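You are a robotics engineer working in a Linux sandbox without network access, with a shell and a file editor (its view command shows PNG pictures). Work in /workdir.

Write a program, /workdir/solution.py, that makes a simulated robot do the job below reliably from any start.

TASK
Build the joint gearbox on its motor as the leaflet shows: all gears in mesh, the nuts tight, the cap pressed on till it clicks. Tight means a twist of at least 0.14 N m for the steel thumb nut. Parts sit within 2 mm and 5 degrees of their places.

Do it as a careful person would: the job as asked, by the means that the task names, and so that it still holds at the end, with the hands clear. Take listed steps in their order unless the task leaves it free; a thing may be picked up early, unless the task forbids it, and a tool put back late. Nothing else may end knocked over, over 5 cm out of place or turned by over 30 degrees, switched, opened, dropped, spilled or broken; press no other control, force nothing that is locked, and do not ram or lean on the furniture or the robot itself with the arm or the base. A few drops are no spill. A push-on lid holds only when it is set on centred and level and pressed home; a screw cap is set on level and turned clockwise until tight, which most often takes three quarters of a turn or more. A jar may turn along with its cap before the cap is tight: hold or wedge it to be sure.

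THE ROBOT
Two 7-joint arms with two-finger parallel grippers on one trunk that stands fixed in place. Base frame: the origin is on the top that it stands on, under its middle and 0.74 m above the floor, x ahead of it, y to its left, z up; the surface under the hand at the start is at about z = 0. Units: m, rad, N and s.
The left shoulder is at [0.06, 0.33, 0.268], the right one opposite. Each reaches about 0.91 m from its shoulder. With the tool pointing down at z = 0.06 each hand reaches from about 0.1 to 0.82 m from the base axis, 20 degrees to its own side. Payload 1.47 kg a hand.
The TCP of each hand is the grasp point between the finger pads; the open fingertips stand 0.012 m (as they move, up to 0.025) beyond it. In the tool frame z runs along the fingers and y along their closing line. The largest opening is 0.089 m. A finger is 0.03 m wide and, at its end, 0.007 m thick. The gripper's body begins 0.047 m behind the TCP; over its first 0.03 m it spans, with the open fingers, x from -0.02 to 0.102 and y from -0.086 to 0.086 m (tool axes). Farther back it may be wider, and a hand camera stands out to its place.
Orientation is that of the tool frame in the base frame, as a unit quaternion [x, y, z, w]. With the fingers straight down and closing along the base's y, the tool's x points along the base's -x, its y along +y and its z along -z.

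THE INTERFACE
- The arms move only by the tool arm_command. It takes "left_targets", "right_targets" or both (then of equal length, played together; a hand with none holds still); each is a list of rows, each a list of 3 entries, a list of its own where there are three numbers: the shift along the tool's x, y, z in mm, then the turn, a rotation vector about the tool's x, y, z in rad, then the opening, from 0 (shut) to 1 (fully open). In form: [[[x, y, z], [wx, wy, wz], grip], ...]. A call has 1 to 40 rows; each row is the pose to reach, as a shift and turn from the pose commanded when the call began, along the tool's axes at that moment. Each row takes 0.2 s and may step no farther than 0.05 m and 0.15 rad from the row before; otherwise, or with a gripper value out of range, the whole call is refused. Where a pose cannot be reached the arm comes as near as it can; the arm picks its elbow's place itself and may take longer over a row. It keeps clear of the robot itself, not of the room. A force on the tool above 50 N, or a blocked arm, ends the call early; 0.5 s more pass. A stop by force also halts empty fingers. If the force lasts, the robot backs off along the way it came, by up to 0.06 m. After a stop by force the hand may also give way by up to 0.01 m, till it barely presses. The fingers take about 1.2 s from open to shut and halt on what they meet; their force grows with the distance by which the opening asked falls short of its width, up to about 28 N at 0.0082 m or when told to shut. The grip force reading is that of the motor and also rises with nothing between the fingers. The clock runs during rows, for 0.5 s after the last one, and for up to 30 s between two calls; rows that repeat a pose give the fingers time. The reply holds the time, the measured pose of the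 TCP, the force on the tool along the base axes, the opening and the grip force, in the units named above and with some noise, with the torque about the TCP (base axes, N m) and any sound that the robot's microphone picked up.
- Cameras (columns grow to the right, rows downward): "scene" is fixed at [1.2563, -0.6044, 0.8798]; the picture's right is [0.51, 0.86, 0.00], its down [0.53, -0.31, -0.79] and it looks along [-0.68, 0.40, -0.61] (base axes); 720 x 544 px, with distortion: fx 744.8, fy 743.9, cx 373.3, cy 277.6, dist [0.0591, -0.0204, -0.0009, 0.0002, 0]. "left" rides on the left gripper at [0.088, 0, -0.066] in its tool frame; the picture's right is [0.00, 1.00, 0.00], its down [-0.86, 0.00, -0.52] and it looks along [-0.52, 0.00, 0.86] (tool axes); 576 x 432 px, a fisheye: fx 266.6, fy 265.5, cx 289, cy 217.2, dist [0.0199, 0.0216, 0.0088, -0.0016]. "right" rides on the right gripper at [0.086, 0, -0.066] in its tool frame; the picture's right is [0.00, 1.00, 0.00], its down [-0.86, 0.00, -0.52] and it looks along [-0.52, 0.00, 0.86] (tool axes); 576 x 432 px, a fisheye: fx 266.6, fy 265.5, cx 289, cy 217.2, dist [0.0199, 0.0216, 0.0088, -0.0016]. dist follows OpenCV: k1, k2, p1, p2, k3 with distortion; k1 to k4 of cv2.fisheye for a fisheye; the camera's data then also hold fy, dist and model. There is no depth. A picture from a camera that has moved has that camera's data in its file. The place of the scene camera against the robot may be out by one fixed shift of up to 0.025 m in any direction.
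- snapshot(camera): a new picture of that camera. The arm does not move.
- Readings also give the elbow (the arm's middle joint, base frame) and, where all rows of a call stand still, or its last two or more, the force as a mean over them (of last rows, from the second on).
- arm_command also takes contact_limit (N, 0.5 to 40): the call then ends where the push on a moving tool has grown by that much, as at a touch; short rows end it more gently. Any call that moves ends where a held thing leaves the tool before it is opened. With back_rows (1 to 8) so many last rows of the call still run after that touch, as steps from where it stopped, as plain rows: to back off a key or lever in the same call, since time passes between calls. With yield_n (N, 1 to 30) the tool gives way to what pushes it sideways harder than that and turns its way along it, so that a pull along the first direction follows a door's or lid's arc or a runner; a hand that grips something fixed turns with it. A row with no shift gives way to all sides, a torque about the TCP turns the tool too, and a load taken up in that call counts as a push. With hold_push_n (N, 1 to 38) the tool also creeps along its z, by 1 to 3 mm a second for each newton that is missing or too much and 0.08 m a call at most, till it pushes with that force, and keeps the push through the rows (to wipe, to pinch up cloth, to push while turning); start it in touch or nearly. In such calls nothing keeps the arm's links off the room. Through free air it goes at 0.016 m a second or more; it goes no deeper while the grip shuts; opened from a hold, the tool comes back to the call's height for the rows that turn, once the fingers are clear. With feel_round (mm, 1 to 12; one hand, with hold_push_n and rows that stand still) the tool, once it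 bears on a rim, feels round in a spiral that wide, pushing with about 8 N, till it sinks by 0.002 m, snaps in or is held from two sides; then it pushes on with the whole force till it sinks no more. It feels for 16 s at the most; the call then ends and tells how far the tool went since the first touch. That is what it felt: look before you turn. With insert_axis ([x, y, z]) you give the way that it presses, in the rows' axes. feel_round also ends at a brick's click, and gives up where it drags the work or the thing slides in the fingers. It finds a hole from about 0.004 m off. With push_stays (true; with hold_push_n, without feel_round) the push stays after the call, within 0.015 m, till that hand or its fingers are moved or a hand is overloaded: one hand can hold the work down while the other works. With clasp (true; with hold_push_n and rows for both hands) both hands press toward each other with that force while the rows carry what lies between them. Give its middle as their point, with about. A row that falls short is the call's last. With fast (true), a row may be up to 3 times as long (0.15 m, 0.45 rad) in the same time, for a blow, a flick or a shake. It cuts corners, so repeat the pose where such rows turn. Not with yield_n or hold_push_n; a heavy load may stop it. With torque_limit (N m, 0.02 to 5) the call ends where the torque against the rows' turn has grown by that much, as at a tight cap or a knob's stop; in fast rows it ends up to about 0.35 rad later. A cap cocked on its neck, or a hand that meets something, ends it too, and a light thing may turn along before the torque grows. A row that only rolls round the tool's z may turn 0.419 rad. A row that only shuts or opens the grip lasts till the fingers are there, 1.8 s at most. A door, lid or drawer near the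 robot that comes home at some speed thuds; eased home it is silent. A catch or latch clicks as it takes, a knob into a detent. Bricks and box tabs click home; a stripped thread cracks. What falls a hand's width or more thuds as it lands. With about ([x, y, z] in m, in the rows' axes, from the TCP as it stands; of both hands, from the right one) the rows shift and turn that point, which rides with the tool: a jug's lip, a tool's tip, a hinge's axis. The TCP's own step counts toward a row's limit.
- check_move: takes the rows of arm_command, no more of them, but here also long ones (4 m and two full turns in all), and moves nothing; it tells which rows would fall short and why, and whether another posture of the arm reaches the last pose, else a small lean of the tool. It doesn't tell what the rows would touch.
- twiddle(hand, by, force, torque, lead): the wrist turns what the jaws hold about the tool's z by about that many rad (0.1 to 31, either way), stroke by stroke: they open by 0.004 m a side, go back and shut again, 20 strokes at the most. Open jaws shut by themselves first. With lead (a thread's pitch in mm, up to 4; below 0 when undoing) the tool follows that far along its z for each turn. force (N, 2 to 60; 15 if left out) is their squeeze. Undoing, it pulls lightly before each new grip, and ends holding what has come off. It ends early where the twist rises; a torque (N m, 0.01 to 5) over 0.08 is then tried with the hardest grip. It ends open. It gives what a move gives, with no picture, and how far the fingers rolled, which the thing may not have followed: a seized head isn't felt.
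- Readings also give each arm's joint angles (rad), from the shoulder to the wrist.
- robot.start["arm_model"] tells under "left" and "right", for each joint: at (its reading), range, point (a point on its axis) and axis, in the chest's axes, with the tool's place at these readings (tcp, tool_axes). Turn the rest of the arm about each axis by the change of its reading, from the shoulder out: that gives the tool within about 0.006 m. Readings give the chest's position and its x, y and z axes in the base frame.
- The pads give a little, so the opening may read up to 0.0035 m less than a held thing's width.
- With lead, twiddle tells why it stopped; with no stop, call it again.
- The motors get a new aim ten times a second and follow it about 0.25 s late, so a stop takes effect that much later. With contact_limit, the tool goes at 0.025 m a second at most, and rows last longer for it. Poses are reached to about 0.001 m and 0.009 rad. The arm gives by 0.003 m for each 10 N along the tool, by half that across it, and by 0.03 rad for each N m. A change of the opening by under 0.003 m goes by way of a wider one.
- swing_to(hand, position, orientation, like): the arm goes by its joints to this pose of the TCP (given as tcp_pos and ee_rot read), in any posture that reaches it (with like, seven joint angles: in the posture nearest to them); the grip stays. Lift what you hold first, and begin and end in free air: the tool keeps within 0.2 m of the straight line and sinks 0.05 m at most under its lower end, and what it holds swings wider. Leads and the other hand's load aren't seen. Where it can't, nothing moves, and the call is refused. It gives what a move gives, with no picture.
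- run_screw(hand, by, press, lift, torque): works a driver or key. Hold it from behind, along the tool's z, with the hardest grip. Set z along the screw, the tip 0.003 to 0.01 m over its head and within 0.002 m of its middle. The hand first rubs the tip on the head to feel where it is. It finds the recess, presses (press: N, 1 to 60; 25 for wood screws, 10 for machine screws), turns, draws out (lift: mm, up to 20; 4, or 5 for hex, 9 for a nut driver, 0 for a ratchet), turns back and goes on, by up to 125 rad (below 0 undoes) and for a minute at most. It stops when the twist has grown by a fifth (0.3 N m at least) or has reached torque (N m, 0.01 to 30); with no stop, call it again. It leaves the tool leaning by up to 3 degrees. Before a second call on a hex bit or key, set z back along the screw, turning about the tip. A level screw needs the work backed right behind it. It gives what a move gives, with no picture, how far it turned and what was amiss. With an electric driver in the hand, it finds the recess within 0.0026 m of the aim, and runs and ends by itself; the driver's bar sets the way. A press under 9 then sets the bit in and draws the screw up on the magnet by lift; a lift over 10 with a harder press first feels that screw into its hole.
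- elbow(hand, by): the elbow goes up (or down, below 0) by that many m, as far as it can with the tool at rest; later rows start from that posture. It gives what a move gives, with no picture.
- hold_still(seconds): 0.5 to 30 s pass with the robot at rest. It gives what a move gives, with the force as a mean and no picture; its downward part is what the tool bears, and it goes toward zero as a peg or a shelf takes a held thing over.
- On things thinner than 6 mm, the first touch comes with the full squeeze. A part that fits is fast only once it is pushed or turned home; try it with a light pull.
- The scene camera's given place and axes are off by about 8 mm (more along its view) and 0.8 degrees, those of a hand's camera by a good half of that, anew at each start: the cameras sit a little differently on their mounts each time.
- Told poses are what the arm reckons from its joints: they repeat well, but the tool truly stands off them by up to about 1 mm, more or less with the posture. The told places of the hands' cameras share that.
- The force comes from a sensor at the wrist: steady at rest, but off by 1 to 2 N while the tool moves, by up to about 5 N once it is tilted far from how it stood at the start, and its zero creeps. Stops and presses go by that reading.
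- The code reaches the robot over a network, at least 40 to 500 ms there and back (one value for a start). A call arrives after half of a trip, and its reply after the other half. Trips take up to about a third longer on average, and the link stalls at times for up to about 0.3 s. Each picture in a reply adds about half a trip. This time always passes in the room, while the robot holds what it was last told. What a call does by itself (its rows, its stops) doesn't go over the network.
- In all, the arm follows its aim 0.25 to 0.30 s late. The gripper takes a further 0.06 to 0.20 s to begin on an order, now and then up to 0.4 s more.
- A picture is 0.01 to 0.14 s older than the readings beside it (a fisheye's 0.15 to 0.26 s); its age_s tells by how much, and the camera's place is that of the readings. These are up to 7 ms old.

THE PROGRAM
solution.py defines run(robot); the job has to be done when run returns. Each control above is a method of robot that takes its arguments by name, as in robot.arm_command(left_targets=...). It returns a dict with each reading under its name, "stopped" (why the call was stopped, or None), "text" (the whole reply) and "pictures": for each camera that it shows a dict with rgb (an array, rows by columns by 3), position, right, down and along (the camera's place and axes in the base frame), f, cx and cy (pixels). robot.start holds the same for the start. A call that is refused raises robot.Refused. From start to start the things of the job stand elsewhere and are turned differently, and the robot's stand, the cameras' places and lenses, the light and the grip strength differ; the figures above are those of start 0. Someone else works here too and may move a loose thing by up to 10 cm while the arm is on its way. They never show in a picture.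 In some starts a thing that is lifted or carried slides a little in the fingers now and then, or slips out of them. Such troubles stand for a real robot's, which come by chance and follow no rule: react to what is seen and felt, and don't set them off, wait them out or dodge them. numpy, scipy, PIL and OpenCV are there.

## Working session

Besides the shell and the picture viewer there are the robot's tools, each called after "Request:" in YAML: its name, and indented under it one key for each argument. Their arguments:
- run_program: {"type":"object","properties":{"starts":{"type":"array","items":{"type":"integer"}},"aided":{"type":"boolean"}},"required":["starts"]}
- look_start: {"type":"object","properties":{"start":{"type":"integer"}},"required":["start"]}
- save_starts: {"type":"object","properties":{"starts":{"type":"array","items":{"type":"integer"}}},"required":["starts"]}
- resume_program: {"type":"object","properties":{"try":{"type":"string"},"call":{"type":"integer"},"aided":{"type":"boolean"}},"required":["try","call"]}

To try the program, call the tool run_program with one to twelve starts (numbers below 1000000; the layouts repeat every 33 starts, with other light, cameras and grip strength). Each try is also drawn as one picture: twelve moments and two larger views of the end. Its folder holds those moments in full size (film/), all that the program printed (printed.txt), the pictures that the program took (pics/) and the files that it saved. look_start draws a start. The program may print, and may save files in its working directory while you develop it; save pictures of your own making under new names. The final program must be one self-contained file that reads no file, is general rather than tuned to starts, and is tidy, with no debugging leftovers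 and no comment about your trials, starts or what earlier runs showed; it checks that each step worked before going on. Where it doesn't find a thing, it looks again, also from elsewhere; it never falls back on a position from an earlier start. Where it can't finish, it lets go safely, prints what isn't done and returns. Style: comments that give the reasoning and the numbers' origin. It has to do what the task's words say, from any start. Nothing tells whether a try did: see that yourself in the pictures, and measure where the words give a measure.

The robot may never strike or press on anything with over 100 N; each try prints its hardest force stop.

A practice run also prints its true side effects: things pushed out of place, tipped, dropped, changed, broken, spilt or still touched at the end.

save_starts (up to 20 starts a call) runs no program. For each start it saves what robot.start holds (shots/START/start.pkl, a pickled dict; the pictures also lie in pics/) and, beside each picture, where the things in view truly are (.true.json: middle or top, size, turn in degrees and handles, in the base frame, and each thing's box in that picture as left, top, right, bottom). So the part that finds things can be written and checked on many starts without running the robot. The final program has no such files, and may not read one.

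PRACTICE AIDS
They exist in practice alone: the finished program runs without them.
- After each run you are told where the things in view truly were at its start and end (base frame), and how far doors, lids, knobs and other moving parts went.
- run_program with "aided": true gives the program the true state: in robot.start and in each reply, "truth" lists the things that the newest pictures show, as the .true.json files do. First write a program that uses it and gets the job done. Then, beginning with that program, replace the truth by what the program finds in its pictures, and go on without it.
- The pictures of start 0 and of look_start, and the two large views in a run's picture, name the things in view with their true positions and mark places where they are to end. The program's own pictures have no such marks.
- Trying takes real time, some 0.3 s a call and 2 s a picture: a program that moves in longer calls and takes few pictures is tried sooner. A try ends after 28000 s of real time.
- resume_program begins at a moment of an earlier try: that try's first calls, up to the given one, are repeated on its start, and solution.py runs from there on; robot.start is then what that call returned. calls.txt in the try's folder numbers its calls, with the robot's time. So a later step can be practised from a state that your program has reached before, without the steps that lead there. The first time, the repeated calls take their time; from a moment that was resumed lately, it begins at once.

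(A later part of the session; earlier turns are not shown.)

Request:
run_program:
  starts: [56,59,46,69,83,60,61,63,64,65,66,67]
  aided: true

```text
start 56: the program ran to its end; ended at 1303 s after 469 calls; force stops 0; side effects: none; picture: runs/035_start56/film.png
truly, at the start (base frame, m): ring gear middle [0.392, 0.445, 0.009], turned -166.0 degrees; planet gear middle [0.161, 0.365, 0.012], turned 63.0 degrees; planet gear middle [0.44, 0.004, 0.012], turned -53.0 degrees; planet gear middle [0.367, 0.306, 0.012], turned -78.0 degrees; sun gear middle [0.443, 0.181, 0.012], turned 98.0 degrees; carrier plate middle [0.289, -0.069, 0.017], turned -91.0 degrees; steel thumb nut middle [0.218, -0.241, 0.007], turned -56.0 degrees; steel thumb nut middle [0.319, 0.011, 0.007], turned -6.0 degrees; steel thumb nut middle [0.479, -0.166, 0.007], turned 44.0 degrees; shaft cap middle [0.087, 0.039, 0.011], turned -160.0 degrees; gearbox leaflet middle [0.594, 0.205, 0.133], turned -92.0 degrees; joint motor middle [0.33, 0.12, 0.047], turned -90.0 degrees; round wooden block middle [0.282, -0.069, 0.007], turned 167.0 degrees
truly, at the end (base frame, m): ring gear middle [0.33, 0.12, 0.061], turned -103.0 degrees; planet gear middle [0.313, 0.149, 0.064], turned -74.0 degrees; planet gear middle [0.313, 0.09, 0.064], turned -74.0 degrees; planet gear middle [0.364, 0.12, 0.064], turned -49.0 degrees; sun gear middle [0.33, 0.12, 0.064], turned 91.0 degrees; carrier plate middle [0.327, 0.125, 0.079], turned 30.0 degrees; steel thumb nut middle [0.313, 0.149, 0.088], turned -118.0 degrees; steel thumb nut middle [0.364, 0.12, 0.088], turned -100.0 degrees; steel thumb nut middle [0.313, 0.091, 0.088], turned 53.0 degrees; shaft cap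 middle [0.33, 0.12, 0.093], turned -109.0 degrees; joint motor middle [0.33, 0.12, 0.047], turned -90.0 degrees; round wooden block middle [0.282, -0.069, 0.007], turned 167.0 degrees; gearbox leaflet middle [0.594, 0.205, 0.133], turned -92.0 degrees
Trying again: what the fingers closed on was not as wide as a shaft cap
The gearbox is built.

start 59: the program ran to its end; ended at 14263 s after 6718 calls; force stops 0; side effects: none; picture: runs/035_start59/film.png
truly, at the start (base frame, m): ring gear middle [0.359, 0.391, 0.009], turned -172.0 degrees; planet gear middle [0.159, 0.332, 0.012], turned 31.0 degrees; planet gear middle [0.187, 0.204, 0.012], turned -26.0 degrees; planet gear middle [0.203, 0.11, 0.012], turned 88.0 degrees; sun gear middle [0.202, 0.466, 0.012], turned -58.0 degrees; carrier plate middle [0.333, -0.054, 0.017], turned -74.0 degrees; steel thumb nut middle [0.113, 0.118, 0.007], turned 168.0 degrees; steel thumb nut middle [0.424, 0.041, 0.007], turned -22.0 degrees; steel thumb nut middle [0.205, -0.2, 0.007], turned 32.0 degrees; shaft cap middle [0.269, 0.046, 0.011], turned 151.0 degrees; gearbox leaflet middle [0.608, 0.117, 0.133], turned -85.0 degrees; joint motor middle [0.33, 0.17, 0.047], turned -90.0 degrees; round wooden block middle [0.326, -0.056, 0.007], turned -176.0 degrees
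truly, at the end (base frame, m): ring gear middle [0.33, 0.169, 0.061], turned -111.0 degrees; planet gear middle [0.313, 0.14, 0.064], turned 26.0 degrees; planet gear middle [0.313, 0.198, 0.064], turned -47.0 degrees; planet gear middle [0.364, 0.169, 0.064], turned 120.0 degrees; sun gear middle [0.33, 0.169, 0.064], turned 88.0 degrees; carrier plate middle [0.327, 0.175, 0.079], turned 30.0 degrees; steel thumb nut middle [0.313, 0.14, 0.088], turned 130.0 degrees; steel thumb nut middle [0.347, 0.134, 0.062], turned -104.0 degrees; steel thumb nut middle [0.364, 0.17, 0.088], turned 52.0 degrees; shaft cap middle [0.269, 0.046, 0.011], turned 151.0 degrees; gearbox leaflet middle [0.619, 0.118, 0.133], turned -87.0 degrees; joint motor middle [0.33, 0.17, 0.047], turned -90.0 degrees
Trying again: the thumb nut slipped out of the fingers
Trying again: no thumb nut could be measured
Trying again: no thumb nut could be measured
Trying again: no thumb nut could be measured
Trying again: no thumb nut could be measured
Trying again: no thumb nut could be measured
Trying again: no thumb nut could be measured
Trying again: no thumb nut could be measured
Trying again: no thumb nut could be measured
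Trying again: no thumb nut could be measured
Trying again: no thumb nut could be measured
Trying again: no thumb nut could be measured
Stopped, as no thumb nut was found that could be taken. Not fitted: thumb nut, shaft cap.

start 46: the program ran to its end; ended at 1313 s after 530 calls; force stops 0; side effects: none; picture: runs/035_start46/film.png
truly, at the start (base frame, m): ring gear middle [0.501, -0.169, 0.009], turned 129.0 degrees; planet gear middle [0.332, -0.019, 0.012], turned -127.0 degrees; planet gear middle [0.171, 0.196, 0.012], turned -27.0 degrees; planet gear middle [0.272, -0.244, 0.012], turned -98.0 degrees; sun gear middle [0.322, -0.109, 0.012], turned -91.0 degrees; carrier plate middle [0.772, 0.043, 0.017], turned -3.0 degrees; steel thumb nut middle [0.803, -0.19, 0.007], turned -9.0 degrees; steel thumb nut middle [0.651, -0.162, 0.007], turned 113.0 degrees; steel thumb nut middle [0.662, 0.068, 0.007], turned -129.0 degrees; shaft cap middle [0.66, -0.057, 0.011], turned -162.0 degrees; joint motor middle [0.53, 0.03, 0.047], turned 0.0 degrees; gearbox leaflet middle [0.644, 0.277, 0.133], turned 11.0 degrees
truly, at the end (base frame, m): ring gear middle [0.53, 0.03, 0.061], turned -82.0 degrees; planet gear middle [0.5, 0.013, 0.064], turned -102.0 degrees; planet gear middle [0.53, 0.063, 0.064], turned -80.0 degrees; planet gear middle [0.559, 0.013, 0.064], turned -175.0 degrees; sun gear middle [0.53, 0.03, 0.064], turned -88.0 degrees; carrier plate middle [0.53, 0.036, 0.079], turned 1.0 degrees; steel thumb nut middle [0.501, 0.013, 0.088], turned -66.0 degrees; steel thumb nut middle [0.53, 0.063, 0.088], turned 122.0 degrees; steel thumb nut middle [0.559, 0.013, 0.088], turned -162.0 degrees; shaft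 cap middle [0.53, 0.03, 0.093], turned -147.0 degrees; joint motor middle [0.53, 0.03, 0.047], turned 0.0 degrees; gearbox leaflet middle [0.644, 0.277, 0.133], turned 11.0 degrees; round wooden block middle [0.772, 0.036, 0.007], turned -105.0 degrees
Trying again: the sun gear slipped out of the fingers
Trying again: the sun gear slipped out of the fingers
The gearbox is built.

start 69: the program ran to its end; ended at 1417 s after 509 calls; force stops 0; side effects: none; picture: runs/035_start69/film.png
truly, at the start (base frame, m): ring gear middle [0.294, 0.308, 0.009], turned -179.0 degrees; planet gear middle [0.152, 0.423, 0.012], turned 110.0 degrees; planet gear middle [0.234, -0.018, 0.012], turned -50.0 degrees; planet gear middle [0.101, 0.228, 0.012], turned -77.0 degrees; sun gear middle [0.23, 0.495, 0.012], turned 21.0 degrees; carrier plate middle [0.324, -0.08, 0.017], turned -92.0 degrees; steel thumb nut middle [0.208, -0.277, 0.007], turned 49.0 degrees; steel thumb nut middle [0.055, -0.087, 0.007], turned 73.0 degrees; steel thumb nut middle [0.08, 0.111, 0.007], turned -64.0 degrees; shaft cap middle [0.412, 0.1, 0.011], turned -82.0 degrees; gearbox leaflet middle [0.576, 0.041, 0.133], turned -97.0 degrees; joint motor middle [0.28, 0.12, 0.047], turned -90.0 degrees; round wooden block middle [0.317, -0.08, 0.007], turned 166.0 degrees
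truly, at the end (base frame, m): ring gear middle [0.28, 0.12, 0.061], turned -15.0 degrees; planet gear middle [0.263, 0.091, 0.064], turned 103.0 degrees; planet gear middle [0.314, 0.12, 0.064], turned 5.0 degrees; planet gear middle [0.263, 0.149, 0.064], turned -43.0 degrees; sun gear middle [0.28, 0.12, 0.064], turned 173.0 degrees; carrier plate middle [0.277, 0.125, 0.079], turned 30.0 degrees; steel thumb nut middle [0.263, 0.149, 0.088], turned -23.0 degrees; steel thumb nut middle [0.314, 0.12, 0.088], turned 109.0 degrees; steel thumb nut middle [0.263, 0.091, 0.088], turned -115.0 degrees; shaft cap middle [0.28, 0.12, 0.093], turned -82.0 degrees; joint motor middle [0.28, 0.12, 0.047], turned -90.0 degrees; round wooden block middle [0.317, -0.08, 0.007], turned 166.0 degrees; gearbox leaflet middle [0.576, 0.041, 0.133], turned -97.0 degrees
Trying again: what the fingers closed on was not as wide as a planet gear
The gearbox is built.

start 83: the program ran to its end; ended at 1063 s after 397 calls; force stops 0; side effects: none; picture: runs/035_start83/film.png
truly, at the start (base frame, m): ring gear middle [0.415, 0.398, 0.009], turned -25.0 degrees; planet gear middle [0.377, 0.55, 0.012], turned 93.0 degrees; planet gear middle [0.234, 0.167, 0.012], turned -76.0 degrees; planet gear middle [0.299, 0.054, 0.012], turned -111.0 degrees; sun gear middle [0.451, 0.549, 0.012], turned -49.0 degrees; carrier plate middle [0.423, 0.035, 0.017], turned -92.0 degrees; steel thumb nut middle [0.352, -0.164, 0.007], turned 30.0 degrees; steel thumb nut middle [0.18, 0.292, 0.007], turned 18.0 degrees; steel thumb nut middle [0.122, 0.084, 0.007], turned -131.0 degrees; shaft cap middle [0.566, -0.066, 0.011], turned 5.0 degrees; round wooden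 block middle [0.416, 0.035, 0.007], turned 166.0 degrees; joint motor middle [0.38, 0.22, 0.047], turned -90.0 degrees; gearbox leaflet middle [0.635, 0.294, 0.133], turned -86.0 degrees
truly, at the end (base frame, m): ring gear middle [0.38, 0.219, 0.061], turned -26.0 degrees; planet gear middle [0.413, 0.22, 0.064], turned 48.0 degrees; planet gear middle [0.363, 0.248, 0.064], turned -49.0 degrees; planet gear middle [0.363, 0.19, 0.064], turned -121.0 degrees; sun gear middle [0.38, 0.219, 0.064], turned -89.0 degrees; carrier plate middle [0.376, 0.225, 0.079], turned 31.0 degrees; steel thumb nut middle [0.363, 0.249, 0.088], turned 101.0 degrees; steel thumb nut middle [0.413, 0.22, 0.088], turned -4.0 degrees; steel thumb nut middle [0.363, 0.19, 0.088], turned -167.0 degrees; shaft cap middle [0.38, 0.22, 0.093], turned -10.0 degrees; joint motor middle [0.38, 0.22, 0.047], turned -90.0 degrees; gearbox leaflet middle [0.635, 0.294, 0.133], turned -86.0 degrees; round wooden block middle [0.416, 0.035, 0.007], turned 166.0 degrees
The gearbox is built.

start 60: the program ran to its end; ended at 1126 s after 392 calls; force stops 0; side effects: none; picture: runs/035_start60/film.png
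truly, at the start (base frame, m): ring gear middle [0.218, 0.085, 0.009], turned -153.0 degrees; planet gear middle [0.359, -0.128, 0.012], turned 176.0 degrees; planet gear middle [0.187, -0.067, 0.012], turned 8.0 degrees; planet gear middle [0.4, -0.237, 0.012], turned 61.0 degrees; sun gear middle [0.096, -0.182, 0.012], turned -75.0 degrees; carrier plate middle [0.634, -0.018, 0.017], turned 42.0 degrees; steel thumb nut middle [0.711, -0.167, 0.007], turned -120.0 degrees; steel thumb nut middle [0.432, 0.142, 0.007], turned -25.0 degrees; steel thumb nut middle [0.506, -0.11, 0.007], turned -150.0 degrees; shaft cap middle [0.546, 0.005, 0.011], turned 20.0 degrees; joint motor middle [0.43, 0.03, 0.047], turned 0.0 degrees; gearbox leaflet middle [0.432, 0.321, 0.133], turned -11.0 degrees; round wooden block middle [0.639, -0.024, 0.007], turned -60.0 degrees
truly, at the end (base frame, m): ring gear middle [0.429, 0.03, 0.061], turned 41.0 degrees; planet gear middle [0.459, 0.013, 0.064], turned -144.0 degrees; planet gear middle [0.401, 0.013, 0.064], turned 48.0 degrees; planet gear middle [0.429, 0.064, 0.064], turned 167.0 degrees; sun gear middle [0.43, 0.03, 0.064], turned -66.0 degrees; carrier plate middle [0.429, 0.037, 0.079], turned 0.0 degrees; steel thumb nut middle [0.4, 0.013, 0.088], turned -99.0 degrees; steel thumb nut middle [0.429, 0.064, 0.088], turned -65.0 degrees; steel thumb nut middle [0.459, 0.013, 0.088], turned -171.0 degrees; shaft cap middle [0.429, 0.03, 0.093], turned 5.0 degrees; joint motor middle [0.429, 0.03, 0.047], turned 1.0 degrees; gearbox leaflet middle [0.432, 0.321, 0.133], turned -11.0 degrees; round wooden block middle [0.639, -0.024, 0.007], turned -60.0 degrees
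The gearbox is built.

start 61: the program ran to its end; ended at 1292 s after 531 calls; force stops 0; side effects: none; picture: runs/035_start61/film.png
truly, at the start (base frame, m): ring gear middle [0.263, 0.018, 0.009], turned -120.0 degrees; planet gear middle [0.1, 0.017, 0.012], turned -99.0 degrees; planet gear middle [0.175, -0.136, 0.012], turned 178.0 degrees; planet gear middle [0.675, -0.05, 0.012], turned 119.0 degrees; sun gear middle [0.328, -0.251, 0.012], turned -29.0 degrees; carrier plate middle [0.7, 0.085, 0.017], turned 35.0 degrees; steel thumb nut middle [0.375, -0.057, 0.007], turned -80.0 degrees; steel thumb nut middle [0.437, -0.089, 0.007], turned 30.0 degrees; steel thumb nut middle [0.705, -0.175, 0.007], turned -26.0 degrees; shaft cap middle [0.821, 0.201, 0.011], turned 35.0 degrees; joint motor middle [0.53, 0.03, 0.047], turned 0.0 degrees; gearbox leaflet middle [0.486, 0.328, 0.133], turned -5.0 degrees; round wooden block middle [0.704, 0.079, 0.007], turned -67.0 degrees
truly, at the end (base frame, m): ring gear middle [0.53, 0.03, 0.061], turned 60.0 degrees; planet gear middle [0.53, 0.064, 0.064], turned 5.0 degrees; planet gear middle [0.501, 0.013, 0.064], turned 126.0 degrees; planet gear middle [0.559, 0.013, 0.064], turned 79.0 degrees; sun gear middle [0.53, 0.03, 0.064], turned -15.0 degrees; carrier plate middle [0.525, 0.026, 0.079], turned 120.0 degrees; steel thumb nut middle [0.501, 0.013, 0.088], turned -115.0 degrees; steel thumb nut middle [0.53, 0.063, 0.088], turned 20.0 degrees; steel thumb nut middle [0.559, 0.013, 0.088], turned -35.0 degrees; shaft cap middle [0.53, 0.03, 0.093], turned -70.0 degrees; joint motor middle [0.53, 0.03, 0.047], turned 0.0 degrees; round wooden block middle [0.704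, 0.079, 0.007], turned -67.0 degrees; gearbox leaflet middle [0.486, 0.328, 0.133], turned -5.0 degrees
Trying again: the planet gear slipped out of the fingers
Trying again: the planet gear slipped out of the fingers
The gearbox is built.

start 63: the program ran to its end; ended at 1175 s after 465 calls; force stops 0; side effects: none; picture: runs/035_start63/film.png
truly, at the start (base frame, m): ring gear middle [0.654, -0.12, 0.009], turned -93.0 degrees; planet gear middle [0.664, 0.096, 0.012], turned -139.0 degrees; planet gear middle [0.74, 0.094, 0.012], turned -132.0 degrees; planet gear middle [0.782, -0.164, 0.012], turned -174.0 degrees; sun gear middle [0.613, -0.012, 0.012], turned 163.0 degrees; carrier plate middle [0.237, 0.015, 0.017], turned 156.0 degrees; steel thumb nut middle [0.291, -0.084, 0.007], turned 10.0 degrees; steel thumb nut middle [0.461, 0.179, 0.007], turned 37.0 degrees; steel thumb nut middle [0.209, 0.097, 0.007], turned -4.0 degrees; shaft cap middle [0.078, -0.036, 0.011], turned -129.0 degrees; gearbox leaflet middle [0.591, -0.322, 0.133], turned 175.0 degrees; joint motor middle [0.47, -0.03, 0.047], turned 180.0 degrees; round wooden block middle [0.239, 0.021, 0.007], turned 54.0 degrees
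truly, at the end (base frame, m): ring gear middle [0.47, -0.03, 0.061], turned 40.0 degrees; planet gear middle [0.441, -0.013, 0.064], turned 132.0 degrees; planet gear middle [0.469, -0.064, 0.064], turned 132.0 degrees; planet gear middle [0.499, -0.014, 0.064], turned -156.0 degrees; sun gear middle [0.47, -0.03, 0.064], turned 112.0 degrees; carrier plate middle [0.476, -0.027, 0.079], turned -61.0 degrees; steel thumb nut middle [0.47, -0.064, 0.088], turned 0.0 degrees; steel thumb nut middle [0.499, -0.013, 0.088], turned -2.0 degrees; steel thumb nut middle [0.441, -0.013, 0.088], turned -28.0 degrees; shaft cap middle [0.47, -0.03, 0.093], turned -25.0 degrees; joint motor middle [0.47, -0.03, 0.047], turned 180.0 degrees; round wooden block middle [0.239, 0.021, 0.007], turned 54.0 degrees; gearbox leaflet middle [0.591, -0.322, 0.133], turned 175.0 degrees
Trying again: what the fingers closed on was not as wide as a ring gear
The gearbox is built.

start 64: the program ran to its end; ended at 1142 s after 455 calls; force stops 0; side effects: none; picture: runs/035_start64/film.png
truly, at the start (base frame, m): ring gear middle [0.365, -0.181, 0.009], turned -48.0 degrees; planet gear middle [0.389, 0.17, 0.012], turned -34.0 degrees; planet gear middle [0.2, -0.139, 0.012], turned 36.0 degrees; planet gear middle [0.525, 0.161, 0.012], turned -108.0 degrees; sun gear middle [0.207, -0.009, 0.012], turned 33.0 degrees; carrier plate middle [0.739, 0.102, 0.017], turned 26.0 degrees; steel thumb nut middle [0.643, -0.124, 0.007], turned -81.0 degrees; steel thumb nut middle [0.741, -0.099, 0.007], turned -131.0 degrees; steel thumb nut middle [0.803, -0.054, 0.007], turned -83.0 degrees; shaft cap middle [0.737, 0.023, 0.011], turned 161.0 degrees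; joint motor middle [0.53, 0.03, 0.047], turned 0.0 degrees; gearbox leaflet middle [0.579, 0.322, 0.133], turned -3.0 degrees
truly, at the end (base frame, m): ring gear middle [0.53, 0.03, 0.061], turned 23.0 degrees; planet gear middle [0.53, 0.064, 0.064], turned -48.0 degrees; planet gear middle [0.501, 0.013, 0.064], turned 97.0 degrees; planet gear middle [0.559, 0.013, 0.064], turned 167.0 degrees; sun gear middle [0.53, 0.03, 0.064], turned 83.0 degrees; carrier plate middle [0.53, 0.037, 0.079], turned 0.0 degrees; steel thumb nut middle [0.559, 0.013, 0.088], turned -102.0 degrees; steel thumb nut middle [0.501, 0.013, 0.088], turned 134.0 degrees; steel thumb nut middle [0.53, 0.064, 0.088], turned 32.0 degrees; shaft cap middle [0.53, 0.03, 0.093], turned 103.0 degrees; joint motor middle [0.53, 0.03, 0.047], turned 0.0 degrees; round wooden block middle [0.742, 0.096, 0.007], turned -76.0 degrees; gearbox leaflet middle [0.579, 0.322, 0.133], turned -3.0 degrees
The gearbox is built.

start 65: the program ran to its end; ended at 1246 s after 422 calls; force stops 0; side effects: none; picture: runs/035_start65/film.png
truly, at the start (base frame, m): ring gear middle [0.324, 0.033, 0.009], turned 43.0 degrees; planet gear middle [0.461, -0.211, 0.012], turned -166.0 degrees; planet gear middle [0.34, -0.177, 0.012], turned -138.0 degrees; planet gear middle [0.244, -0.193, 0.012], turned -2.0 degrees; sun gear middle [0.182, -0.041, 0.012], turned 128.0 degrees; carrier plate middle [0.727, 0.034, 0.017], turned -3.0 degrees; steel thumb nut middle [0.723, -0.197, 0.007], turned -58.0 degrees; steel thumb nut middle [0.814, 0.04, 0.007], turned 134.0 degrees; steel thumb nut middle [0.644, 0.064, 0.007], turned 118.0 degrees; shaft cap middle [0.713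, -0.064, 0.011], turned 50.0 degrees; joint motor middle [0.53, 0.03, 0.047], turned 0.0 degrees; gearbox leaflet middle [0.567, 0.298, 0.133], turned -10.0 degrees; round wooden block middle [0.727, 0.027, 0.007], turned -105.0 degrees
truly, at the end (base frame, m): ring gear middle [0.53, 0.03, 0.061], turned -122.0 degrees; planet gear middle [0.559, 0.013, 0.064], turned -142.0 degrees; planet gear middle [0.53, 0.064, 0.064], turned -98.0 degrees; planet gear middle [0.501, 0.013, 0.064], turned 25.0 degrees; sun gear middle [0.529, 0.03, 0.064], turned -158.0 degrees; carrier plate middle [0.536, 0.027, 0.079], turned -119.0 degrees; steel thumb nut middle [0.53, 0.064, 0.088], turned -68.0 degrees; steel thumb nut middle [0.501, 0.013, 0.088], turned 4.0 degrees; steel thumb nut middle [0.559, 0.013, 0.088], turned 97.0 degrees; shaft cap middle [0.53, 0.03, 0.093], turned 155.0 degrees; joint motor middle [0.53, 0.03, 0.047], turned 0.0 degrees; gearbox leaflet middle [0.567, 0.298, 0.133], turned -10.0 degrees; round wooden block middle [0.727, 0.027, 0.007], turned -105.0 degrees
The gearbox is built.

start 66: the program ran to its end; ended at 1133 s after 405 calls; force stops 0; side effects: none; picture: runs/035_start66/film.png
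truly, at the start (base frame, m): ring gear middle [0.192, 0.06, 0.009], turned 19.0 degrees; planet gear middle [0.207, -0.22, 0.012], turned -96.0 degrees; planet gear middle [0.275, -0.174, 0.012], turned 0.0 degrees; planet gear middle [0.5, -0.108, 0.012], turned -27.0 degrees; sun gear middle [0.376, -0.124, 0.012], turned -125.0 degrees; carrier plate middle [0.594, 0.153, 0.017], turned 5.0 degrees; steel thumb nut middle [0.739, -0.086, 0.007], turned 159.0 degrees; steel thumb nut middle [0.682, -0.043, 0.007], turned -137.0 degrees; steel thumb nut middle [0.612, -0.093, 0.007], turned 81.0 degrees; shaft cap middle [0.574, -0.02, 0.011], turned -105.0 degrees; joint motor middle [0.43, 0.03, 0.047], turned 0.0 degrees; gearbox leaflet middle [0.432, 0.339, 0.133], turned -5.0 degrees; round wooden block middle [0.595, 0.146, 0.007], turned -97.0 degrees
truly, at the end (base frame, m): ring gear middle [0.43, 0.03, 0.061], turned -162.0 degrees; planet gear middle [0.401, 0.013, 0.064], turned -88.0 degrees; planet gear middle [0.46, 0.013, 0.064], turned 56.0 degrees; planet gear middle [0.43, 0.064, 0.064], turned 31.0 degrees; sun gear middle [0.43, 0.03, 0.064], turned -78.0 degrees; carrier plate middle [0.43, 0.037, 0.079], turned 1.0 degrees; steel thumb nut middle [0.401, 0.013, 0.088], turned -93.0 degrees; steel thumb nut middle [0.43, 0.064, 0.088], turned -143.0 degrees; steel thumb nut middle [0.459, 0.013, 0.088], turned 92.0 degrees; shaft cap middle [0.43, 0.03, 0.093], turned -75.0 degrees; joint motor middle [0.43, 0.03, 0.047], turned 0.0 degrees; gearbox leaflet middle [0.432, 0.339, 0.133], turned -5.0 degrees; round wooden block middle [0.595, 0.146, 0.007], turned -97.0 degrees
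The gearbox is built.

start 67: the program ran to its end; ended at 1085 s after 402 calls; force stops 0; side effects: none; picture: runs/035_start67/film.png
truly, at the start (base frame, m): ring gear middle [0.287, 0.022, 0.009], turned 106.0 degrees; planet gear middle [0.233, -0.257, 0.012], turned -44.0 degrees; planet gear middle [0.145, 0.088, 0.012], turned -152.0 degrees; planet gear middle [0.191, -0.103, 0.012], turned 171.0 degrees; sun gear middle [0.075, 0.061, 0.012], turned -65.0 degrees; carrier plate middle [0.506, -0.254, 0.017], turned -43.0 degrees; steel thumb nut middle [0.366, -0.383, 0.007], turned -52.0 degrees; steel thumb nut middle [0.681, -0.297, 0.007], turned -32.0 degrees; steel thumb nut middle [0.599, -0.28, 0.007], turned -23.0 degrees; shaft cap middle [0.497, -0.446, 0.011], turned -72.0 degrees; gearbox leaflet middle [0.59, 0.064, 0.133], turned -48.0 degrees; joint motor middle [0.396, -0.141, 0.047], turned -45.0 degrees; round wooden block middle [0.502, -0.259, 0.007], turned -145.0 degrees
truly, at the end (base frame, m): ring gear middle [0.396, -0.141, 0.061], turned 43.0 degrees; planet gear middle [0.405, -0.174, 0.064], turned 39.0 degrees; planet gear middle [0.42, -0.117, 0.064], turned 134.0 degrees; planet gear middle [0.363, -0.132, 0.064], turned -179.0 degrees; sun gear middle [0.396, -0.141, 0.064], turned -156.0 degrees; carrier plate middle [0.4, -0.137, 0.079], turned -44.0 degrees; steel thumb nut middle [0.363, -0.133, 0.088], turned -31.0 degrees; steel thumb nut middle [0.405, -0.174, 0.088], turned -41.0 degrees; steel thumb nut middle [0.42, -0.118, 0.088], turned -17.0 degrees; shaft cap middle [0.396, -0.141, 0.093], turned -27.0 degrees; joint motor middle [0.396, -0.141, 0.047], turned -45.0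 degrees; round wooden block middle [0.502, -0.259, 0.007], turned -145.0 degrees; gearbox leaflet middle [0.59, 0.064, 0.133], turned -48.0 degrees
The gearbox is built.
```

```bash
cd /workdir; grep -h END runs/035_start*/notes.txt; N=runs/035_start59/notes.txt; grep -E "style [1-9]|refused|no way|put down" runs/035_start56/notes.txt $N | head -20 | cut -c1-200; L=$(grep -n TROUBLE $N | head -1 | cut -d: -f1); sed -n "$((L-14)),$((L+60))p" $N | cut -c1-170
```

```text
t1313 END built 10 real 2084 s pics 105
t1303 END built 10 real 2087 s pics 90
t14263 END built 8 real 15956 s pics 1704
t1126 END built 10 real 1814 s pics 78
t1292 END built 10 real 2101 s pics 105
t1175 END built 10 real 1901 s pics 87
t1142 END built 10 real 1846 s pics 84
t1246 END built 10 real 1946 s pics 81
t1133 END built 10 real 1888 s pics 81
t1085 END built 10 real 1834 s pics 81
t1416 END built 10 real 2188 s pics 89
t1063 END built 10 real 1822 s pics 78
runs/035_start56/notes.txt:t268 style 2 left 32.60
runs/035_start56/notes.txt:t300 put down planet gear [386.7 420.2  11.2] lean -0.70 slope 0.22 low -0.35
runs/035_start56/notes.txt:t469 style 1 left 35.00
runs/035_start56/notes.txt:t493 put down thumb nut [392.2 -60.2   6.7] lean -0.35 slope 0.14 low 0.18
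runs/035_start56/notes.txt:t944 style 1 left 35.00
runs/035_start56/notes.txt:t967 put down thumb nut [ 243.1 -181.     6.5] lean -0.35 slope 0.47 low -0.05
runs/035_start56/notes.txt:t1200 style 2 left 31.80
runs/035_start56/notes.txt:t1206 style 2 left 31.80
runs/035_start56/notes.txt:t1226 style 1 right 31.80
runs/035_start56/notes.txt:t1246 style 1 right 31.80
runs/035_start59/notes.txt:t299 style 2 left 32.60
runs/035_start59/notes.txt:t312 style 3 left 32.60
runs/035_start59/notes.txt:t350 put down planet gear [482.7 468.9  12.1] lean -1.00 slope 0.49 low 0.45
runs/035_start59/notes.txt:t427 style 1 left 31.80
runs/035_start59/notes.txt:t455 put down sun gear [421.9 468.7  11.2] lean -0.35 slope 0.47 low -0.43
t541 fit room 1.41
t544 glide 8 [ 0.  0. -0. -0. -0.  0. -0.] 0.06
t547 glide 8 [ 0.  0. -0.  0. -0. -0.  0.] 0.05
t548 motor [0.  0.1 0. ] -0.06 0.44
t548 hold [-0.   0.   2.1] spin 0.00 tilt [ 0.1 -0. ] 0.55
t548 fit room 1.41
t554 high -0.52 [ 0.1 -0.  -0.5]
t573 inspect 3 carrier plate [ 0.5  0.2 -0.1] -0.25 [0. 0.] 0.80
t576 style 0 left 35.00
t579 measured left thumb nut [423.3  40.8   6.5] 0.00 0.00 0.97
t589 grip thumb nut 20.30 [-0.  -0.2 -0.1]
t591 gripped [ 0.1 -0.   0. ] 0.00 0.96
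t593 fit room 3.93
t596 glide 10 [ 0.  0. -0. -0. -0.  0.  0.] 0.04
t598 TROUBLE the thumb nut slipped out of the fingers
t606    TILTED 60 steel thumb nut [0.347, 0.134, 0.062] 90
t644 stray thumb nut [342.8 133.9  63.1] slope 128.02 az -10.58 low 51.00 0.38
t644 no grasp thumb nut [337.8 134.9  67.1]
t644 no grasp thumb nut [337.8 134.9  67.1]
t644 no grasp thumb nut [337.8 134.9  67.1]
t644 no grasp thumb nut [337.8 134.9  67.1]
t644 no grasp thumb nut [337.8 134.9  67.1]
t673 examined 4 thumb nut [ 204.9 -200.3    6. ] slope 0.75 az -122.56 low -0.58 0.84
t678 style 0 left 35.00
t681 measured left thumb nut [ 204.7 -200.8    6.5] 0.00 0.00 0.95
t691 grip thumb nut 20.30 [-0.  0.  0.]
t693 gripped [-0.4  0.   0. ] 0.00 0.93
t695 fit room 3.49
t698 glide 8 [ 0.1  0.  -0.1 -0.   0.   0.  -0. ] 0.08
t700 glide 7 [ 0.1 -0.  -0.1  0.  -0.  -0.   0. ] 0.15
t703 glide 10 [ 0.4 -0.  -0.4 -0.  -0.2  0.   0.1] 0.48
t706 motor [-0.3  0.4  0. ] 0.22 0.39
t706 hold [ 0.  -0.   0.1] spin 0.00 tilt [ 0.  -0.2] 0.92
t706 fit room 3.57
t715 hold [ 0.  -0.   0.1] spin 0.00 tilt [0.1 0.1] 0.90
t715 nut high 5.51 [0.3 0.5 5.6]
t767 twiddle [0.5 1. ] 1.81  11.00 11.00
t808 twiddle [0.4 0.4] 3.86  11.00 21.99
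t858 twiddle [0.3 0.8] 3.11  11.00 32.99
t888    < twiddle the twist at the wrist rose to the torque asked for  
t888 twiddle [0.6 0.5] 4.76 the twist at the wrist rose to the torque asked for 5.17 38.15
t904 inspect 3 thumb nut [-0.   0.6 -0.4] 0.00 [0. 0.] 0.44
t934 examined 4 thumb nut [113.6 118.3   5.8] slope 0.05 az -58.32 low -0.66 0.83
t938 style 0 right 35.00
t942 measured right thumb nut [113.3 118.5   6.5] 0.00 0.00 0.92
t952 grip thumb nut 21.20 [ 0.  -0.1  0.2]
t953 gripped [-0.  0.  0.] 0.00 0.92
t956 fit room 3.55
t958 glide 7 [ 0. -0. -0.  0.  0. -0. -0.] 0.05
t960 glide 6 [ 0.1  0.  -0.1 -0.   0.   0.  -0. ] 0.13
t962 motor [ 0. -0.  0.] 0.08 0.43
t962 hold [ 0.  -0.   0.2] spin 0.00 tilt [-0.  -0.1] 0.86
t962 fit room 3.67
t970 hold [ 0.  -0.   0.4] spin 0.00 tilt [-0.  -0.1] 0.86
t970 nut high 5.11 [-0.4  0.1  5.5]
t1015 twiddle [-0.4 -0.1] 0.31  11.00 11.00
t1057 twiddle [-0.4  0.7] 3.76  11.00 21.99
t1106 twiddle [-0.5 -0.1] 3.31  11.00 32.99
t1136    < twiddle the twist at the wrist rose to the torque asked for  
t1136 twiddle [-0.   0.3] 3.76 the twist at the wrist rose to the torque asked for 5.25 38.24
t1153 inspect 3 thumb nut [ 0.5 -0.3 -0.1] 0.00 [0. 0.] 0.45
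t2419 TROUBLE no thumb nut could be measured
t3670 TROUBLE no thumb nut could be measured
t4953 TROUBLE no thumb nut could be measured
t6232 TROUBLE no thumb nut could be measured
t7536 TROUBLE no thumb nut could be measured
t7993 examined 0 thumb nut [-21.4 329.4   6.5] slope 0.00 az 0.00 low 0.00 0.00
t8096 examined 4 thumb nut [541.3 -93.1  12.6] slope 8.98 az -74.71 low 5.21 0.00
t8131 examined 3 thumb nut [270.4 232.7   8.2] slope 16.35 az -69.15 low 0.19 0.00
t8166 examined 4 thumb nut [269.7 112.5   8.7] slope 14.37 az 126.00 low 0.86 0.00
t8282 examined 1 thumb nut [705.5 326.9  22.1] slope 0.96 az -63.68 low 15.53 0.00
t8386 examined 4 thumb nut [386.1 113.    8.4] slope 5.13 az 15.13 low 1.41 0.00
t8386 TROUBLE no thumb nut could be measured
t8420 examined 4 thumb nut [389.3 230.6   7.2] slope 1.12 az -26.73 low 0.55 0.00
t8678 examined 0 thumb nut [-23.8 336.9   6.5] slope 0.00 az 0.00 low 0.00 0.00
```

```bash
cd /workdir; cat src/50_vision.py | sed -n 1,340p
```

```text
# ========================================= Matching outlines =========================================
# An outline is an array of edge points in the thing's own axes. A row holds x, y, the outward normal,
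# the direction in which its wall faces, and the wall's lower and upper height: a wall that faces
# the camera shows its lower edge against the background, any other its upper edge.
# A pose is (x, y, z, turn about z, tilt about x, tilt about y).

def circle(radius, low, high, count=48, hole=False, middle=(0, 0)):
    spokes = heading(np.arange(count) * 2 * np.pi / count)[:, :2]
    normals = -spokes if hole else spokes
    return np.c_[middle + radius * spokes, normals, normals, np.tile([low, high], (count, 1))]


def edge(a, b, low, high, count):
    """A straight edge with the thing on its left."""
    normal = unit(np.array([b[1] - a[1], a[0] - b[0]], float))
    return np.c_[np.linspace(a, b, count), np.tile([*normal, *normal, low, high], (count, 1))]


def around(piece, count):
    """The piece repeated evenly round the z axis."""
    turns = turn(np.outer(np.arange(count) * 2 * np.pi / count, UP))[:, :2, :2]
    return np.vstack([np.c_[(piece[:, :6].reshape(-1, 2) @ t.T).reshape(-1, 6), piece[:, 6:]] for t in turns])


def tooth(base, base_width, tip, tip_width, low, high):
    """Both flanks and the tip of a tooth along the x axis, between two radii (all in mm)."""
    way = np.sign(tip - base)
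    corners = np.array([(base, -way * base_width / 2), (tip, -way * tip_width / 2),
                        (tip, way * tip_width / 2), (base, way * base_width / 2)]) * MM
    piece = np.vstack([edge(*corners[:2], low * MM, high * MM, 3), edge(*corners[2:], low * MM, high * MM, 3)])
    piece[:, 4:6] = way, 0
    return piece


def outlines():
    """For each kind, pairs of (map, outline). Colour is coarse in the pictures, so teeth and holes
    are also matched by brightness: top faces catch more light than walls. A nut's wall is left
    out, as it mirrors what is round it."""
    ring_teeth = around(tooth(54.5, 5.2, 51.5, 2.6, 0, 16), 84).reshape(42, 2, -1, 8)[:, 1].reshape(-1, 8)
    carrier_arm = np.vstack([edge(*np.multiply(ends, MM), 0, CARRIER.height, count) for ends, count in (
        (((14, -10), (39, -10)), 8), (((44.5, -4), (44.5, 4)), 4), (((39, 10), (14, 10)), 8))]
        + [circle(3.65 * MM, 1 * MM, CARRIER.height, 8, True, (STUD_CIRCLE, 0))])

    def gear(kind, flanks, bore):
        return [(kind, around(tooth(*flanks, 0, 12), kind.repeats)), ("bright", around(tooth(*flanks, 12, 12), kind.repeats)),
                ("bright", circle(bore * MM, kind.height, kind.height, 40, hole=True))]

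    return {RING: [(RING, circle(60.8 * MM, 0, RING.height, 126)), (RING, ring_teeth)],
            PLANET: gear(PLANET, (17.0, 3.8, 19.6, 2.5), 5.2), SUN: gear(SUN, (13.3, 3.4, 16.0, 2.4), 4.2),
            CARRIER: [(CARRIER, around(carrier_arm, 3))],
            NUT: [(NUT, circle(10.2 * MM, NUT.height, NUT.height, 32)),
                  ("bright", circle(3.1 * MM, NUT.height, NUT.height, 32, hole=True))],
            CAP: [("dark", circle(8.7 * MM, 0, CAP.height - 0.5 * MM))]}


OUTLINES = outlines()
SHIFTS, SPIN, TILTS = np.eye(6)[:3], np.eye(6)[3], np.eye(6)[4:]      # directions in which to vary a pose


def placed(view, outline, poses):
    """The outline's points and normals in the base frame, for each pose."""
    axes = turn(np.c_[poses[:, 4:], np.zeros(len(poses))]) @ turn(np.outer(poses[:, 3], UP))
    points, normals, facing = (outline[:, i:i + 2] @ axes[:, :, :2].transpose(0, 2, 1) for i in (0, 2, 4))
    points = points + poses[:, None, :3]
    heights = np.where(((view.place - points) * facing).sum(-1) > 0, outline[:, 6], outline[:, 7])
    return points + heights[..., None] * axes[:, None, :, 2], normals


def contrast(view, key, outline, poses, reach):
    """How much higher the map is just inside than just outside each point, from -1 to 1."""
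    points, normals = placed(view, outline, poses)
    inside, outside_ = view.sample(view.maps[key], np.array([points - reach * normals, points + reach * normals]))
    return np.tanh(2 * (inside - outside_)) if key in ("bright", "dark") else inside - outside_


def search(score, pose, moves, counts):
    """The best pose on a grid of so many moves each way, then on ever finer small grids.
    `score` takes poses and the grid's relative fineness."""
    moves = np.array(moves)
    wide = np.array(list(itertools.product(*[range(-count, count + 1) for count in counts])))
    poses = pose + wide @ moves
    pose = poses[np.argmax(np.concatenate([score(some, 1.0) for some in np.array_split(poses, 1 + len(poses) // 2000)]))]
    near = np.array(list(itertools.product((0, -1, 1), repeat=len(moves)))) @ moves
    for fineness in 0.5 ** np.arange(1, 6):
        for _ in range(6):
            best = np.argmax(score(pose + fineness * near, fineness))
            pose = pose + fineness * near[best]
            if best == 0:
                break
    return pose


def match(views, pieces, pose, moves, counts, coarse, fine):
    """Fits an outline to the views. Contrast is taken `coarse` apart at first and `fine` at last.
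    Returns the pose, the mean contrast of the points in view, and their share of all points. A piece
    that the light shows reversed counts for nothing in that mean."""
    def contrasts(poses, reach):
        return [contrast(view, key, outline, poses, reach) for view in views for key, outline in pieces]

    def score(poses, fineness):
        reach = max(fine, coarse * fineness)        # two reaches give a peak in place of a plateau
        return np.nansum(np.hstack(contrasts(poses, reach) + contrasts(poses, reach / 2)), 1)

    pose = search(score, np.array(pose, float), moves, counts)
    values = contrasts(pose[None], 1.5 * fine)
    seen = np.isfinite(np.hstack(values))
    return pose, sum(max(np.nansum(piece), 0) for piece in values) / max(seen.sum(), 1), seen.mean()


# ========================================== Finding things ==========================================

PLATE_OUTLINE = around(edge((PLATE_HALF, -0.055), (PLATE_HALF, 0.055), 0, PLATE_TOP, 14), 4)
CELL = 2.5 * MM         # of the grid on which parts are spotted; about a pixel from half a metre
CORES = {RING: (0.051, 0.061), CARRIER: (0, 0.03), SUN: (0, 0.014), CAP: (0, 0.008), PLANET: (0, 0.019), NUT: (0, 0.009)}
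MOTOR_PIECES = [("thing", PLATE_OUTLINE), ("thing", circle(RIM_OUTER, RIM_TOP, RIM_TOP))]
MOTOR_EDGES = np.vstack([piece for _, piece in MOTOR_PIECES])[:, [0, 1, 2, 3, 4, 5, 7, 7]]      # the upper ones show best


def leaflet_outline():
    """The leaflet's lower edge and sides; it leans along x from the middle of its lower edge."""
    half = LEAFLET_WIDTH / 2
    sides = [edge((LEAFLET_RUN, half), (0.01, half), 0, 0, 24), edge((0.01, -half), (LEAFLET_RUN, -half), 0, 0, 24)]
    for side in sides:
        side[:, 6:] = side[:, :1] * LEAFLET_HEIGHT / LEAFLET_RUN
    return np.vstack([edge((0, half), (0, -half), 0, 0, 40)] + sides)


def find_motor(views):
    """The place where all views show something of the motor's size with bare table round it."""
    spokes = heading(np.arange(12) * np.pi / 6)
    body = np.vstack([r * spokes + UP * z for r, z in ((0.02, RIM_TOP), (0.05, RIM_TOP), (0.055, PLATE_TOP))])
    places = np.array(list(itertools.product(np.arange(0.1, 0.85, 0.01), np.arange(-0.6, 0.6, 0.01), [0.0])))
    score = 0
    for view in views:
        inside = view.sample(view.maps[NUT], places[:, None] + body)
        beside = view.sample(view.maps["thing"], places[:, None] + 0.125 * np.vstack([spokes, spokes @ turn(UP * 0.26)]))
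        score = score + 2 * np.nan_to_num(inside - 0.8).mean(1) + np.nan_to_num(0.5 - beside).mean(1)
    return places[np.argmax(score)]


def fit_motor(views, middle):
    """The motor's rough pose. Each camera is off in its own way, so each view is fitted by itself."""
    fits = [match([view], MOTOR_PIECES, [*middle, 0, 0, 0], [*SHIFTS[:2] * 0.008, SPIN * np.pi / 16],
                  (5, 5, 4), 0.016, 0.004) for view in views]
    poses = np.array([pose for pose, _, _ in fits])
    weights = np.array([max(quality * share, 0) for _, quality, share in fits])
    square = np.angle(weights ** 4 @ np.exp(4j * poses[:, 3])) / 4
    return Motor(np.average(poses[:, :3], 0, weights ** 4 + 1e-9), square), weights.max()


def fit_leaflet(views, motor):
    """The leaflet stands within half a metre of the motor and roughly faces it."""
    pieces = [("thing", leaflet_outline())]
    fits = []
    for angle in motor.square + np.arange(4) * np.pi / 2:
        moves = [np.r_[heading(angle + a), 0, 0, 0] * 0.02 for a in (0, np.pi / 2)] + [SPIN * 0.1]
        pose, quality, share = match(views, pieces, [*motor.middle + 0.19 * heading(angle), angle, 0, 0],
                                     moves, (5, 9, 4), 0.035, 0.006)
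        fits.append((quality * share, angle, pose))
    quality, angle, pose = max(fits, key=lambda fit: fit[0])
    return (pose[:3], heading(pose[3])), heading(angle), quality


def edge_marks(view, outline, pose):
    """The outline's points that stand against bare table, and the pixels of the edges within 4 px of
    them. The colour maps would widen the thing. Green less the thing's own share of red is zero all
    over it, lit or shaded, and grows in proportion to the table's share of a pixel."""
    (points,), (normals,) = placed(view, outline, pose[None])
    across = normals * np.linalg.norm(points - view.place, axis=1, keepdims=True) / view.focal[0]
    steps = np.linspace(-4, 4, 33)
    lines = points[:, None] + steps[:, None] * across[:, None]
    thing = view.sample(view.maps["thing"], lines)
    good = (thing[:, 0] > 0.6) & (thing[:, -1] < 0.4)
    red, green = view.sample(view.rgb[..., :2].astype(np.float32) + 1, lines[good]).T
    table = green - red * green[:10].sum(0) / red[:10].sum(0)
    weights = np.maximum(ndimage.gaussian_filter1d(table, 3, axis=0, order=1), 1e-3) ** 4
    offsets = steps @ weights / weights.sum(0)
    return outline[good], view.pixels(points[good] + offsets[:, None] * across[good])


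def track_motor(view, motor):
    """The motor's pose in one near view, good to about 1 mm, and how well it fits."""
    def misses(x):
        (points,), (normals,) = placed(view, rows, np.r_[x[:2], 0, x[2], 0, 0][None])
        return ((view.on_level(pixels, points[:, 2:]) - points) * normals).sum(1) / MM

    pose, quality, _ = match([view], MOTOR_PIECES, [*motor.middle, motor.square, 0, 0],
                             [*SHIFTS[:2] * 0.003, SPIN * 0.04], (3, 3, 2), 0.006, 0.002)
    rows, pixels = edge_marks(view, MOTOR_EDGES, pose)
    if len(rows) < 20:
        return motor, 0.0
    x = least_squares(misses, pose[[0, 1, 3]], loss="soft_l1", f_scale=0.2, x_scale=0.003).x
    return Motor(at_height(x, 0), x[2], motor.stud + x[2] - motor.square), quality


def calibrate(views, told, motor):
    """The camera mount and the motor's pose with which one hand's views of the motor agree best,
    and the median miss in pixels."""
    def misses(x):
        pose, result = np.r_[x[6:8], 0, x[8], 0, 0], []
        for view, (rows, pixels) in zip(views, marks):
            view.mount(x[:6])
            (points,), (normals,) = placed(view, rows, pose[None])
            miss = ((view.on_level(pixels, points[:, 2:]) - points) * normals).sum(1)
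            result.append(miss / np.linalg.norm(points - view.place, axis=1) * view.focal[0])
        # What no view shows is settled by how far a mount is said to be off along and about each axis.
        return np.concatenate(result + [(x[:6] - told) / np.repeat([0.0025, 0.0045], 3)])

    x = np.r_[told, motor.middle[:2], motor.square]
    poses = [match([view], MOTOR_PIECES, [*motor.middle, motor.square, 0, 0],
                   [*SHIFTS[:2] * 0.004, SPIN * 0.04], (4, 4, 2), 0.008, 0.002)[0] for view in views]
    for _ in range(3):
        marks = [edge_marks(view, MOTOR_EDGES, pose) for view, pose in zip(views, poses)]
        x = least_squares(misses, x, loss="soft_l1", f_scale=0.3, x_scale=0.003).x
        poses = [np.r_[x[6:8], 0, x[8], 0, 0]] * len(views)
    return x[:6], Motor(poses[0][:3], x[8]), np.median(np.abs(misses(x)))


def find_stud(views, motor):
    """One stud lies square to the foot. On the smooth tray the studs show as strong edges."""
    def edges(angle):
        studs = motor.middle + STUD_CIRCLE * heading(angle + THIRD * np.arange(3))
        skins = THREAD_RADIUS * heading(np.arange(8) * np.pi / 4) + UP * np.linspace(0.065, 0.09, 6)[:, None, None]
        return sum(np.nansum(view.sample(image, studs[:, None, None] + skins)) for view, image in zip(views, images))

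    images = [ndimage.gaussian_gradient_magnitude(np.log(view.rgb.mean(-1, dtype=np.float32) + 8), 1) for view in views]
    return max(motor.square + np.arange(4) * np.pi / 2, key=edges)


def band(inner, outer):
    """A kernel that averages between two radii on the spotting grid."""
    cells = np.arange(-int(outer / CELL), int(outer / CELL) + 1) * CELL
    radii = np.hypot(*np.meshgrid(cells, cells))
    kernel = ((radii >= inner) & (radii <= outer)).astype(np.float32)
    return kernel / kernel.sum()


def spot(view, room, missing=None):
    """Brings the room's list of loose parts up to date with a view.

    Each colour map is laid flat on the table, where a part is a patch of its own size with bare
    table round it. What the view does not show counts a little against a part, but in favour of
    one of the `missing` kind, which may have rolled up against something."""
    cells = [np.arange(0.015 - size / 2, size / 2 - 0.015, CELL) for size in (BENCH_DEPTH, BENCH_WIDTH)]
    table = room.motor.middle + np.dstack(np.meshgrid(*cells, 0.0)) @ turn(UP * bearing(room.wall[0])).T
    blocked = view.covered(room.solids())
    steep = apart(table, view.place) < 1.6 * view.place[2]      # flatter rays smear a part too far
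    anything = np.maximum(view.maps["thing"], view.maps[CAP] ** 3)
    for kind, core in CORES.items():
        foot = kind.bases[0]
        layers = np.where(blocked[..., None], np.float32("nan"), np.dstack([view.maps[kind], anything]))
        flat = view.sample(layers, table + UP * (foot + kind.height / 2))
        unseen = ~steep | np.isnan(flat[..., 0])
        flat[unseen] = 0.7 if kind is missing else 0.3, 0.3
        filled = cv2.filter2D(flat, -1, band(*core)) * (1.4 if kind is CARRIER else 1)     # gaps between arms
        beside = cv2.filter2D(flat[..., 1], -1, band(kind.radius + 0.009, kind.radius + 0.018))
        score = cv2.GaussianBlur(filled[..., 0] - 1.5 * beside, (0, 0), 1)
        if kind in (NUT, CAP) and kind is not missing:      # or it might be a bit of something larger
            score -= 3 * cv2.filter2D(unseen.astype(np.float32), -1, band(0, kind.radius + 0.006))
        room.parts = [part for part in room.parts if part.kind is not kind
                      or filled[..., 1].flat[apart(table, part.middle).argmin()] > 0.2]
        while score.max() > 0.45:
            place = table.reshape(-1, 3)[score.argmax()] + UP * foot
            part = Part(kind, place, trust=score.max() + 10 * kind.radius - np.linalg.norm(place - view.place) / 2)
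            if kind is CARRIER:     # how it is turned decides from where it can be grasped
                part = measure(view, part, 0.009)[0]
            rivals = [other for other in room.parts if overlap(part, other)]
            if all(part.trust > other.trust - 0.05 * (other.kind is kind) and not other.examined for other in rivals):
                room.parts = [other for other in room.parts if other not in rivals] + [part]
            score[apart(table, place) < 1.8 * kind.radius + 0.005] = 0


def overlap(a, b):
    """Whether two sightings can't both be true. Something may lie inside the ring, though, and the
    carrier on its block."""
    inside = (a.kind is RING) != (b.kind is RING) and apart(a.middle, b.middle) < 0.04
    stacked = {a.kind, b.kind} == {CARRIER, BLOCK}
    return not (inside or stacked) and apart(a.middle, b.middle) < 0.85 * (a.kind.radius + b.kind.radius)


def measure(view, part, slack):
    """Fits a part that stands upright to the view, within `slack` of where it is thought to be.
    Returns the part and how well it fits, from 0 to 1."""
    kind, fits = part.kind, []
    ray = (part.place - view.place) / (part.place - view.place)[2]
    for foot in kind.bases:
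        pose = np.r_[part.place + ray * (foot - part.place[2]), part.angle, 0, 0]
        step = 0.003 if kind in (RING, CARRIER) else 0.001
        moves, counts = [*SHIFTS[:2] * step], [int(np.ceil(slack / step))] * 2
        if kind in (RING, PLANET, SUN):     # first as a plain drum, since teeth have many near misses
            drum = circle(kind.radius, 0, RING.height) if kind is RING else circle(kind.radius - 0.002, 0, TEETH)
            pose = match([view], [(kind, drum)], pose, moves, counts, 0.006, 0.004)[0]
            step, moves, counts = 0.0007, [*SHIFTS[:2] * 0.0007], [3, 3]
        if kind.repeats:
            moves, counts = moves + [SPIN * kind.period / 12], counts + [6]
        pose, quality, share = match([view], OUTLINES[kind], pose, moves, counts, 2 * step, 0.0008)
        fits.append((Part(kind, pose[:3], pose[3], trust=part.trust), quality * min(1, 2 * share)))
    return max(fits, key=lambda fit: fit[1])


def refit(view, part, way, slack):
    """Fits a part in the fingers, which may lie up to `slack` off along `way` and be turned a little.
    Returns it and how well it fits."""
    kind = part.kind
    moves, counts = [np.r_[way * 0.001, 0, 0, 0]], [int(slack / 0.001)]
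    if kind in (PLANET, SUN):
        moves, counts = moves + [SPIN * kind.period / 16], counts + [5]
    pose, quality, _ = match([view], OUTLINES[kind], part.pose, moves, counts, 0.0016, 0.0008)
    return Part.posed(kind, pose), quality


def locate(view, ring, pivot):
    """Fits the ring, which may have slid down, turned, and tipped about the pads at `pivot`."""
    tips = [np.r_[np.cross(axis, ring.place - pivot), 0, axis[:2]] * 0.035 for axis in np.eye(3)[:2]]
    moves = [SHIFTS[2] * 0.002, *tips, *SHIFTS[:2] * 0.001, SPIN * 0.01]
    pose, quality, _ = match([view], OUTLINES[RING], ring.pose, moves, (5, 3, 3, 0, 0, 0), 0.003, 0.0008)
    return Part.posed(RING, pose), quality


def inspect(views, kind, seat):
    """Fits a part that is on its stud or in the tray, at its seat or up to 42 mm above it, as high
    as it could hang. Its bore is filled now, and left out. Returns it and how well it fits."""
    pieces = OUTLINES[kind][:-1] if kind in (PLANET, SUN, NUT) else OUTLINES[kind]
    moves, counts = [SHIFTS[2] * 0.001], [22]
    if kind.repeats:
        count = 30 if kind is CARRIER else 6
        moves, counts = moves + [SPIN * kind.period / (2 * count)], counts + [count]
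    pose = match(views, pieces, np.r_[seat + UP * 0.02, 0, 0, 0], moves, counts, 0.002, 0.0008)[0]
    moves = [*SHIFTS[:2] * 0.0005] + moves[len(views) == 1:]        # one view can't tell near from high
    if kind is RING and len(views) > 1:
        moves += [*TILTS * 0.02]
    pose, quality, _ = match(views, pieces, pose, moves, [1] * len(moves), 0.0015, 0.0008)
    return Part.posed(kind, pose), quality
```

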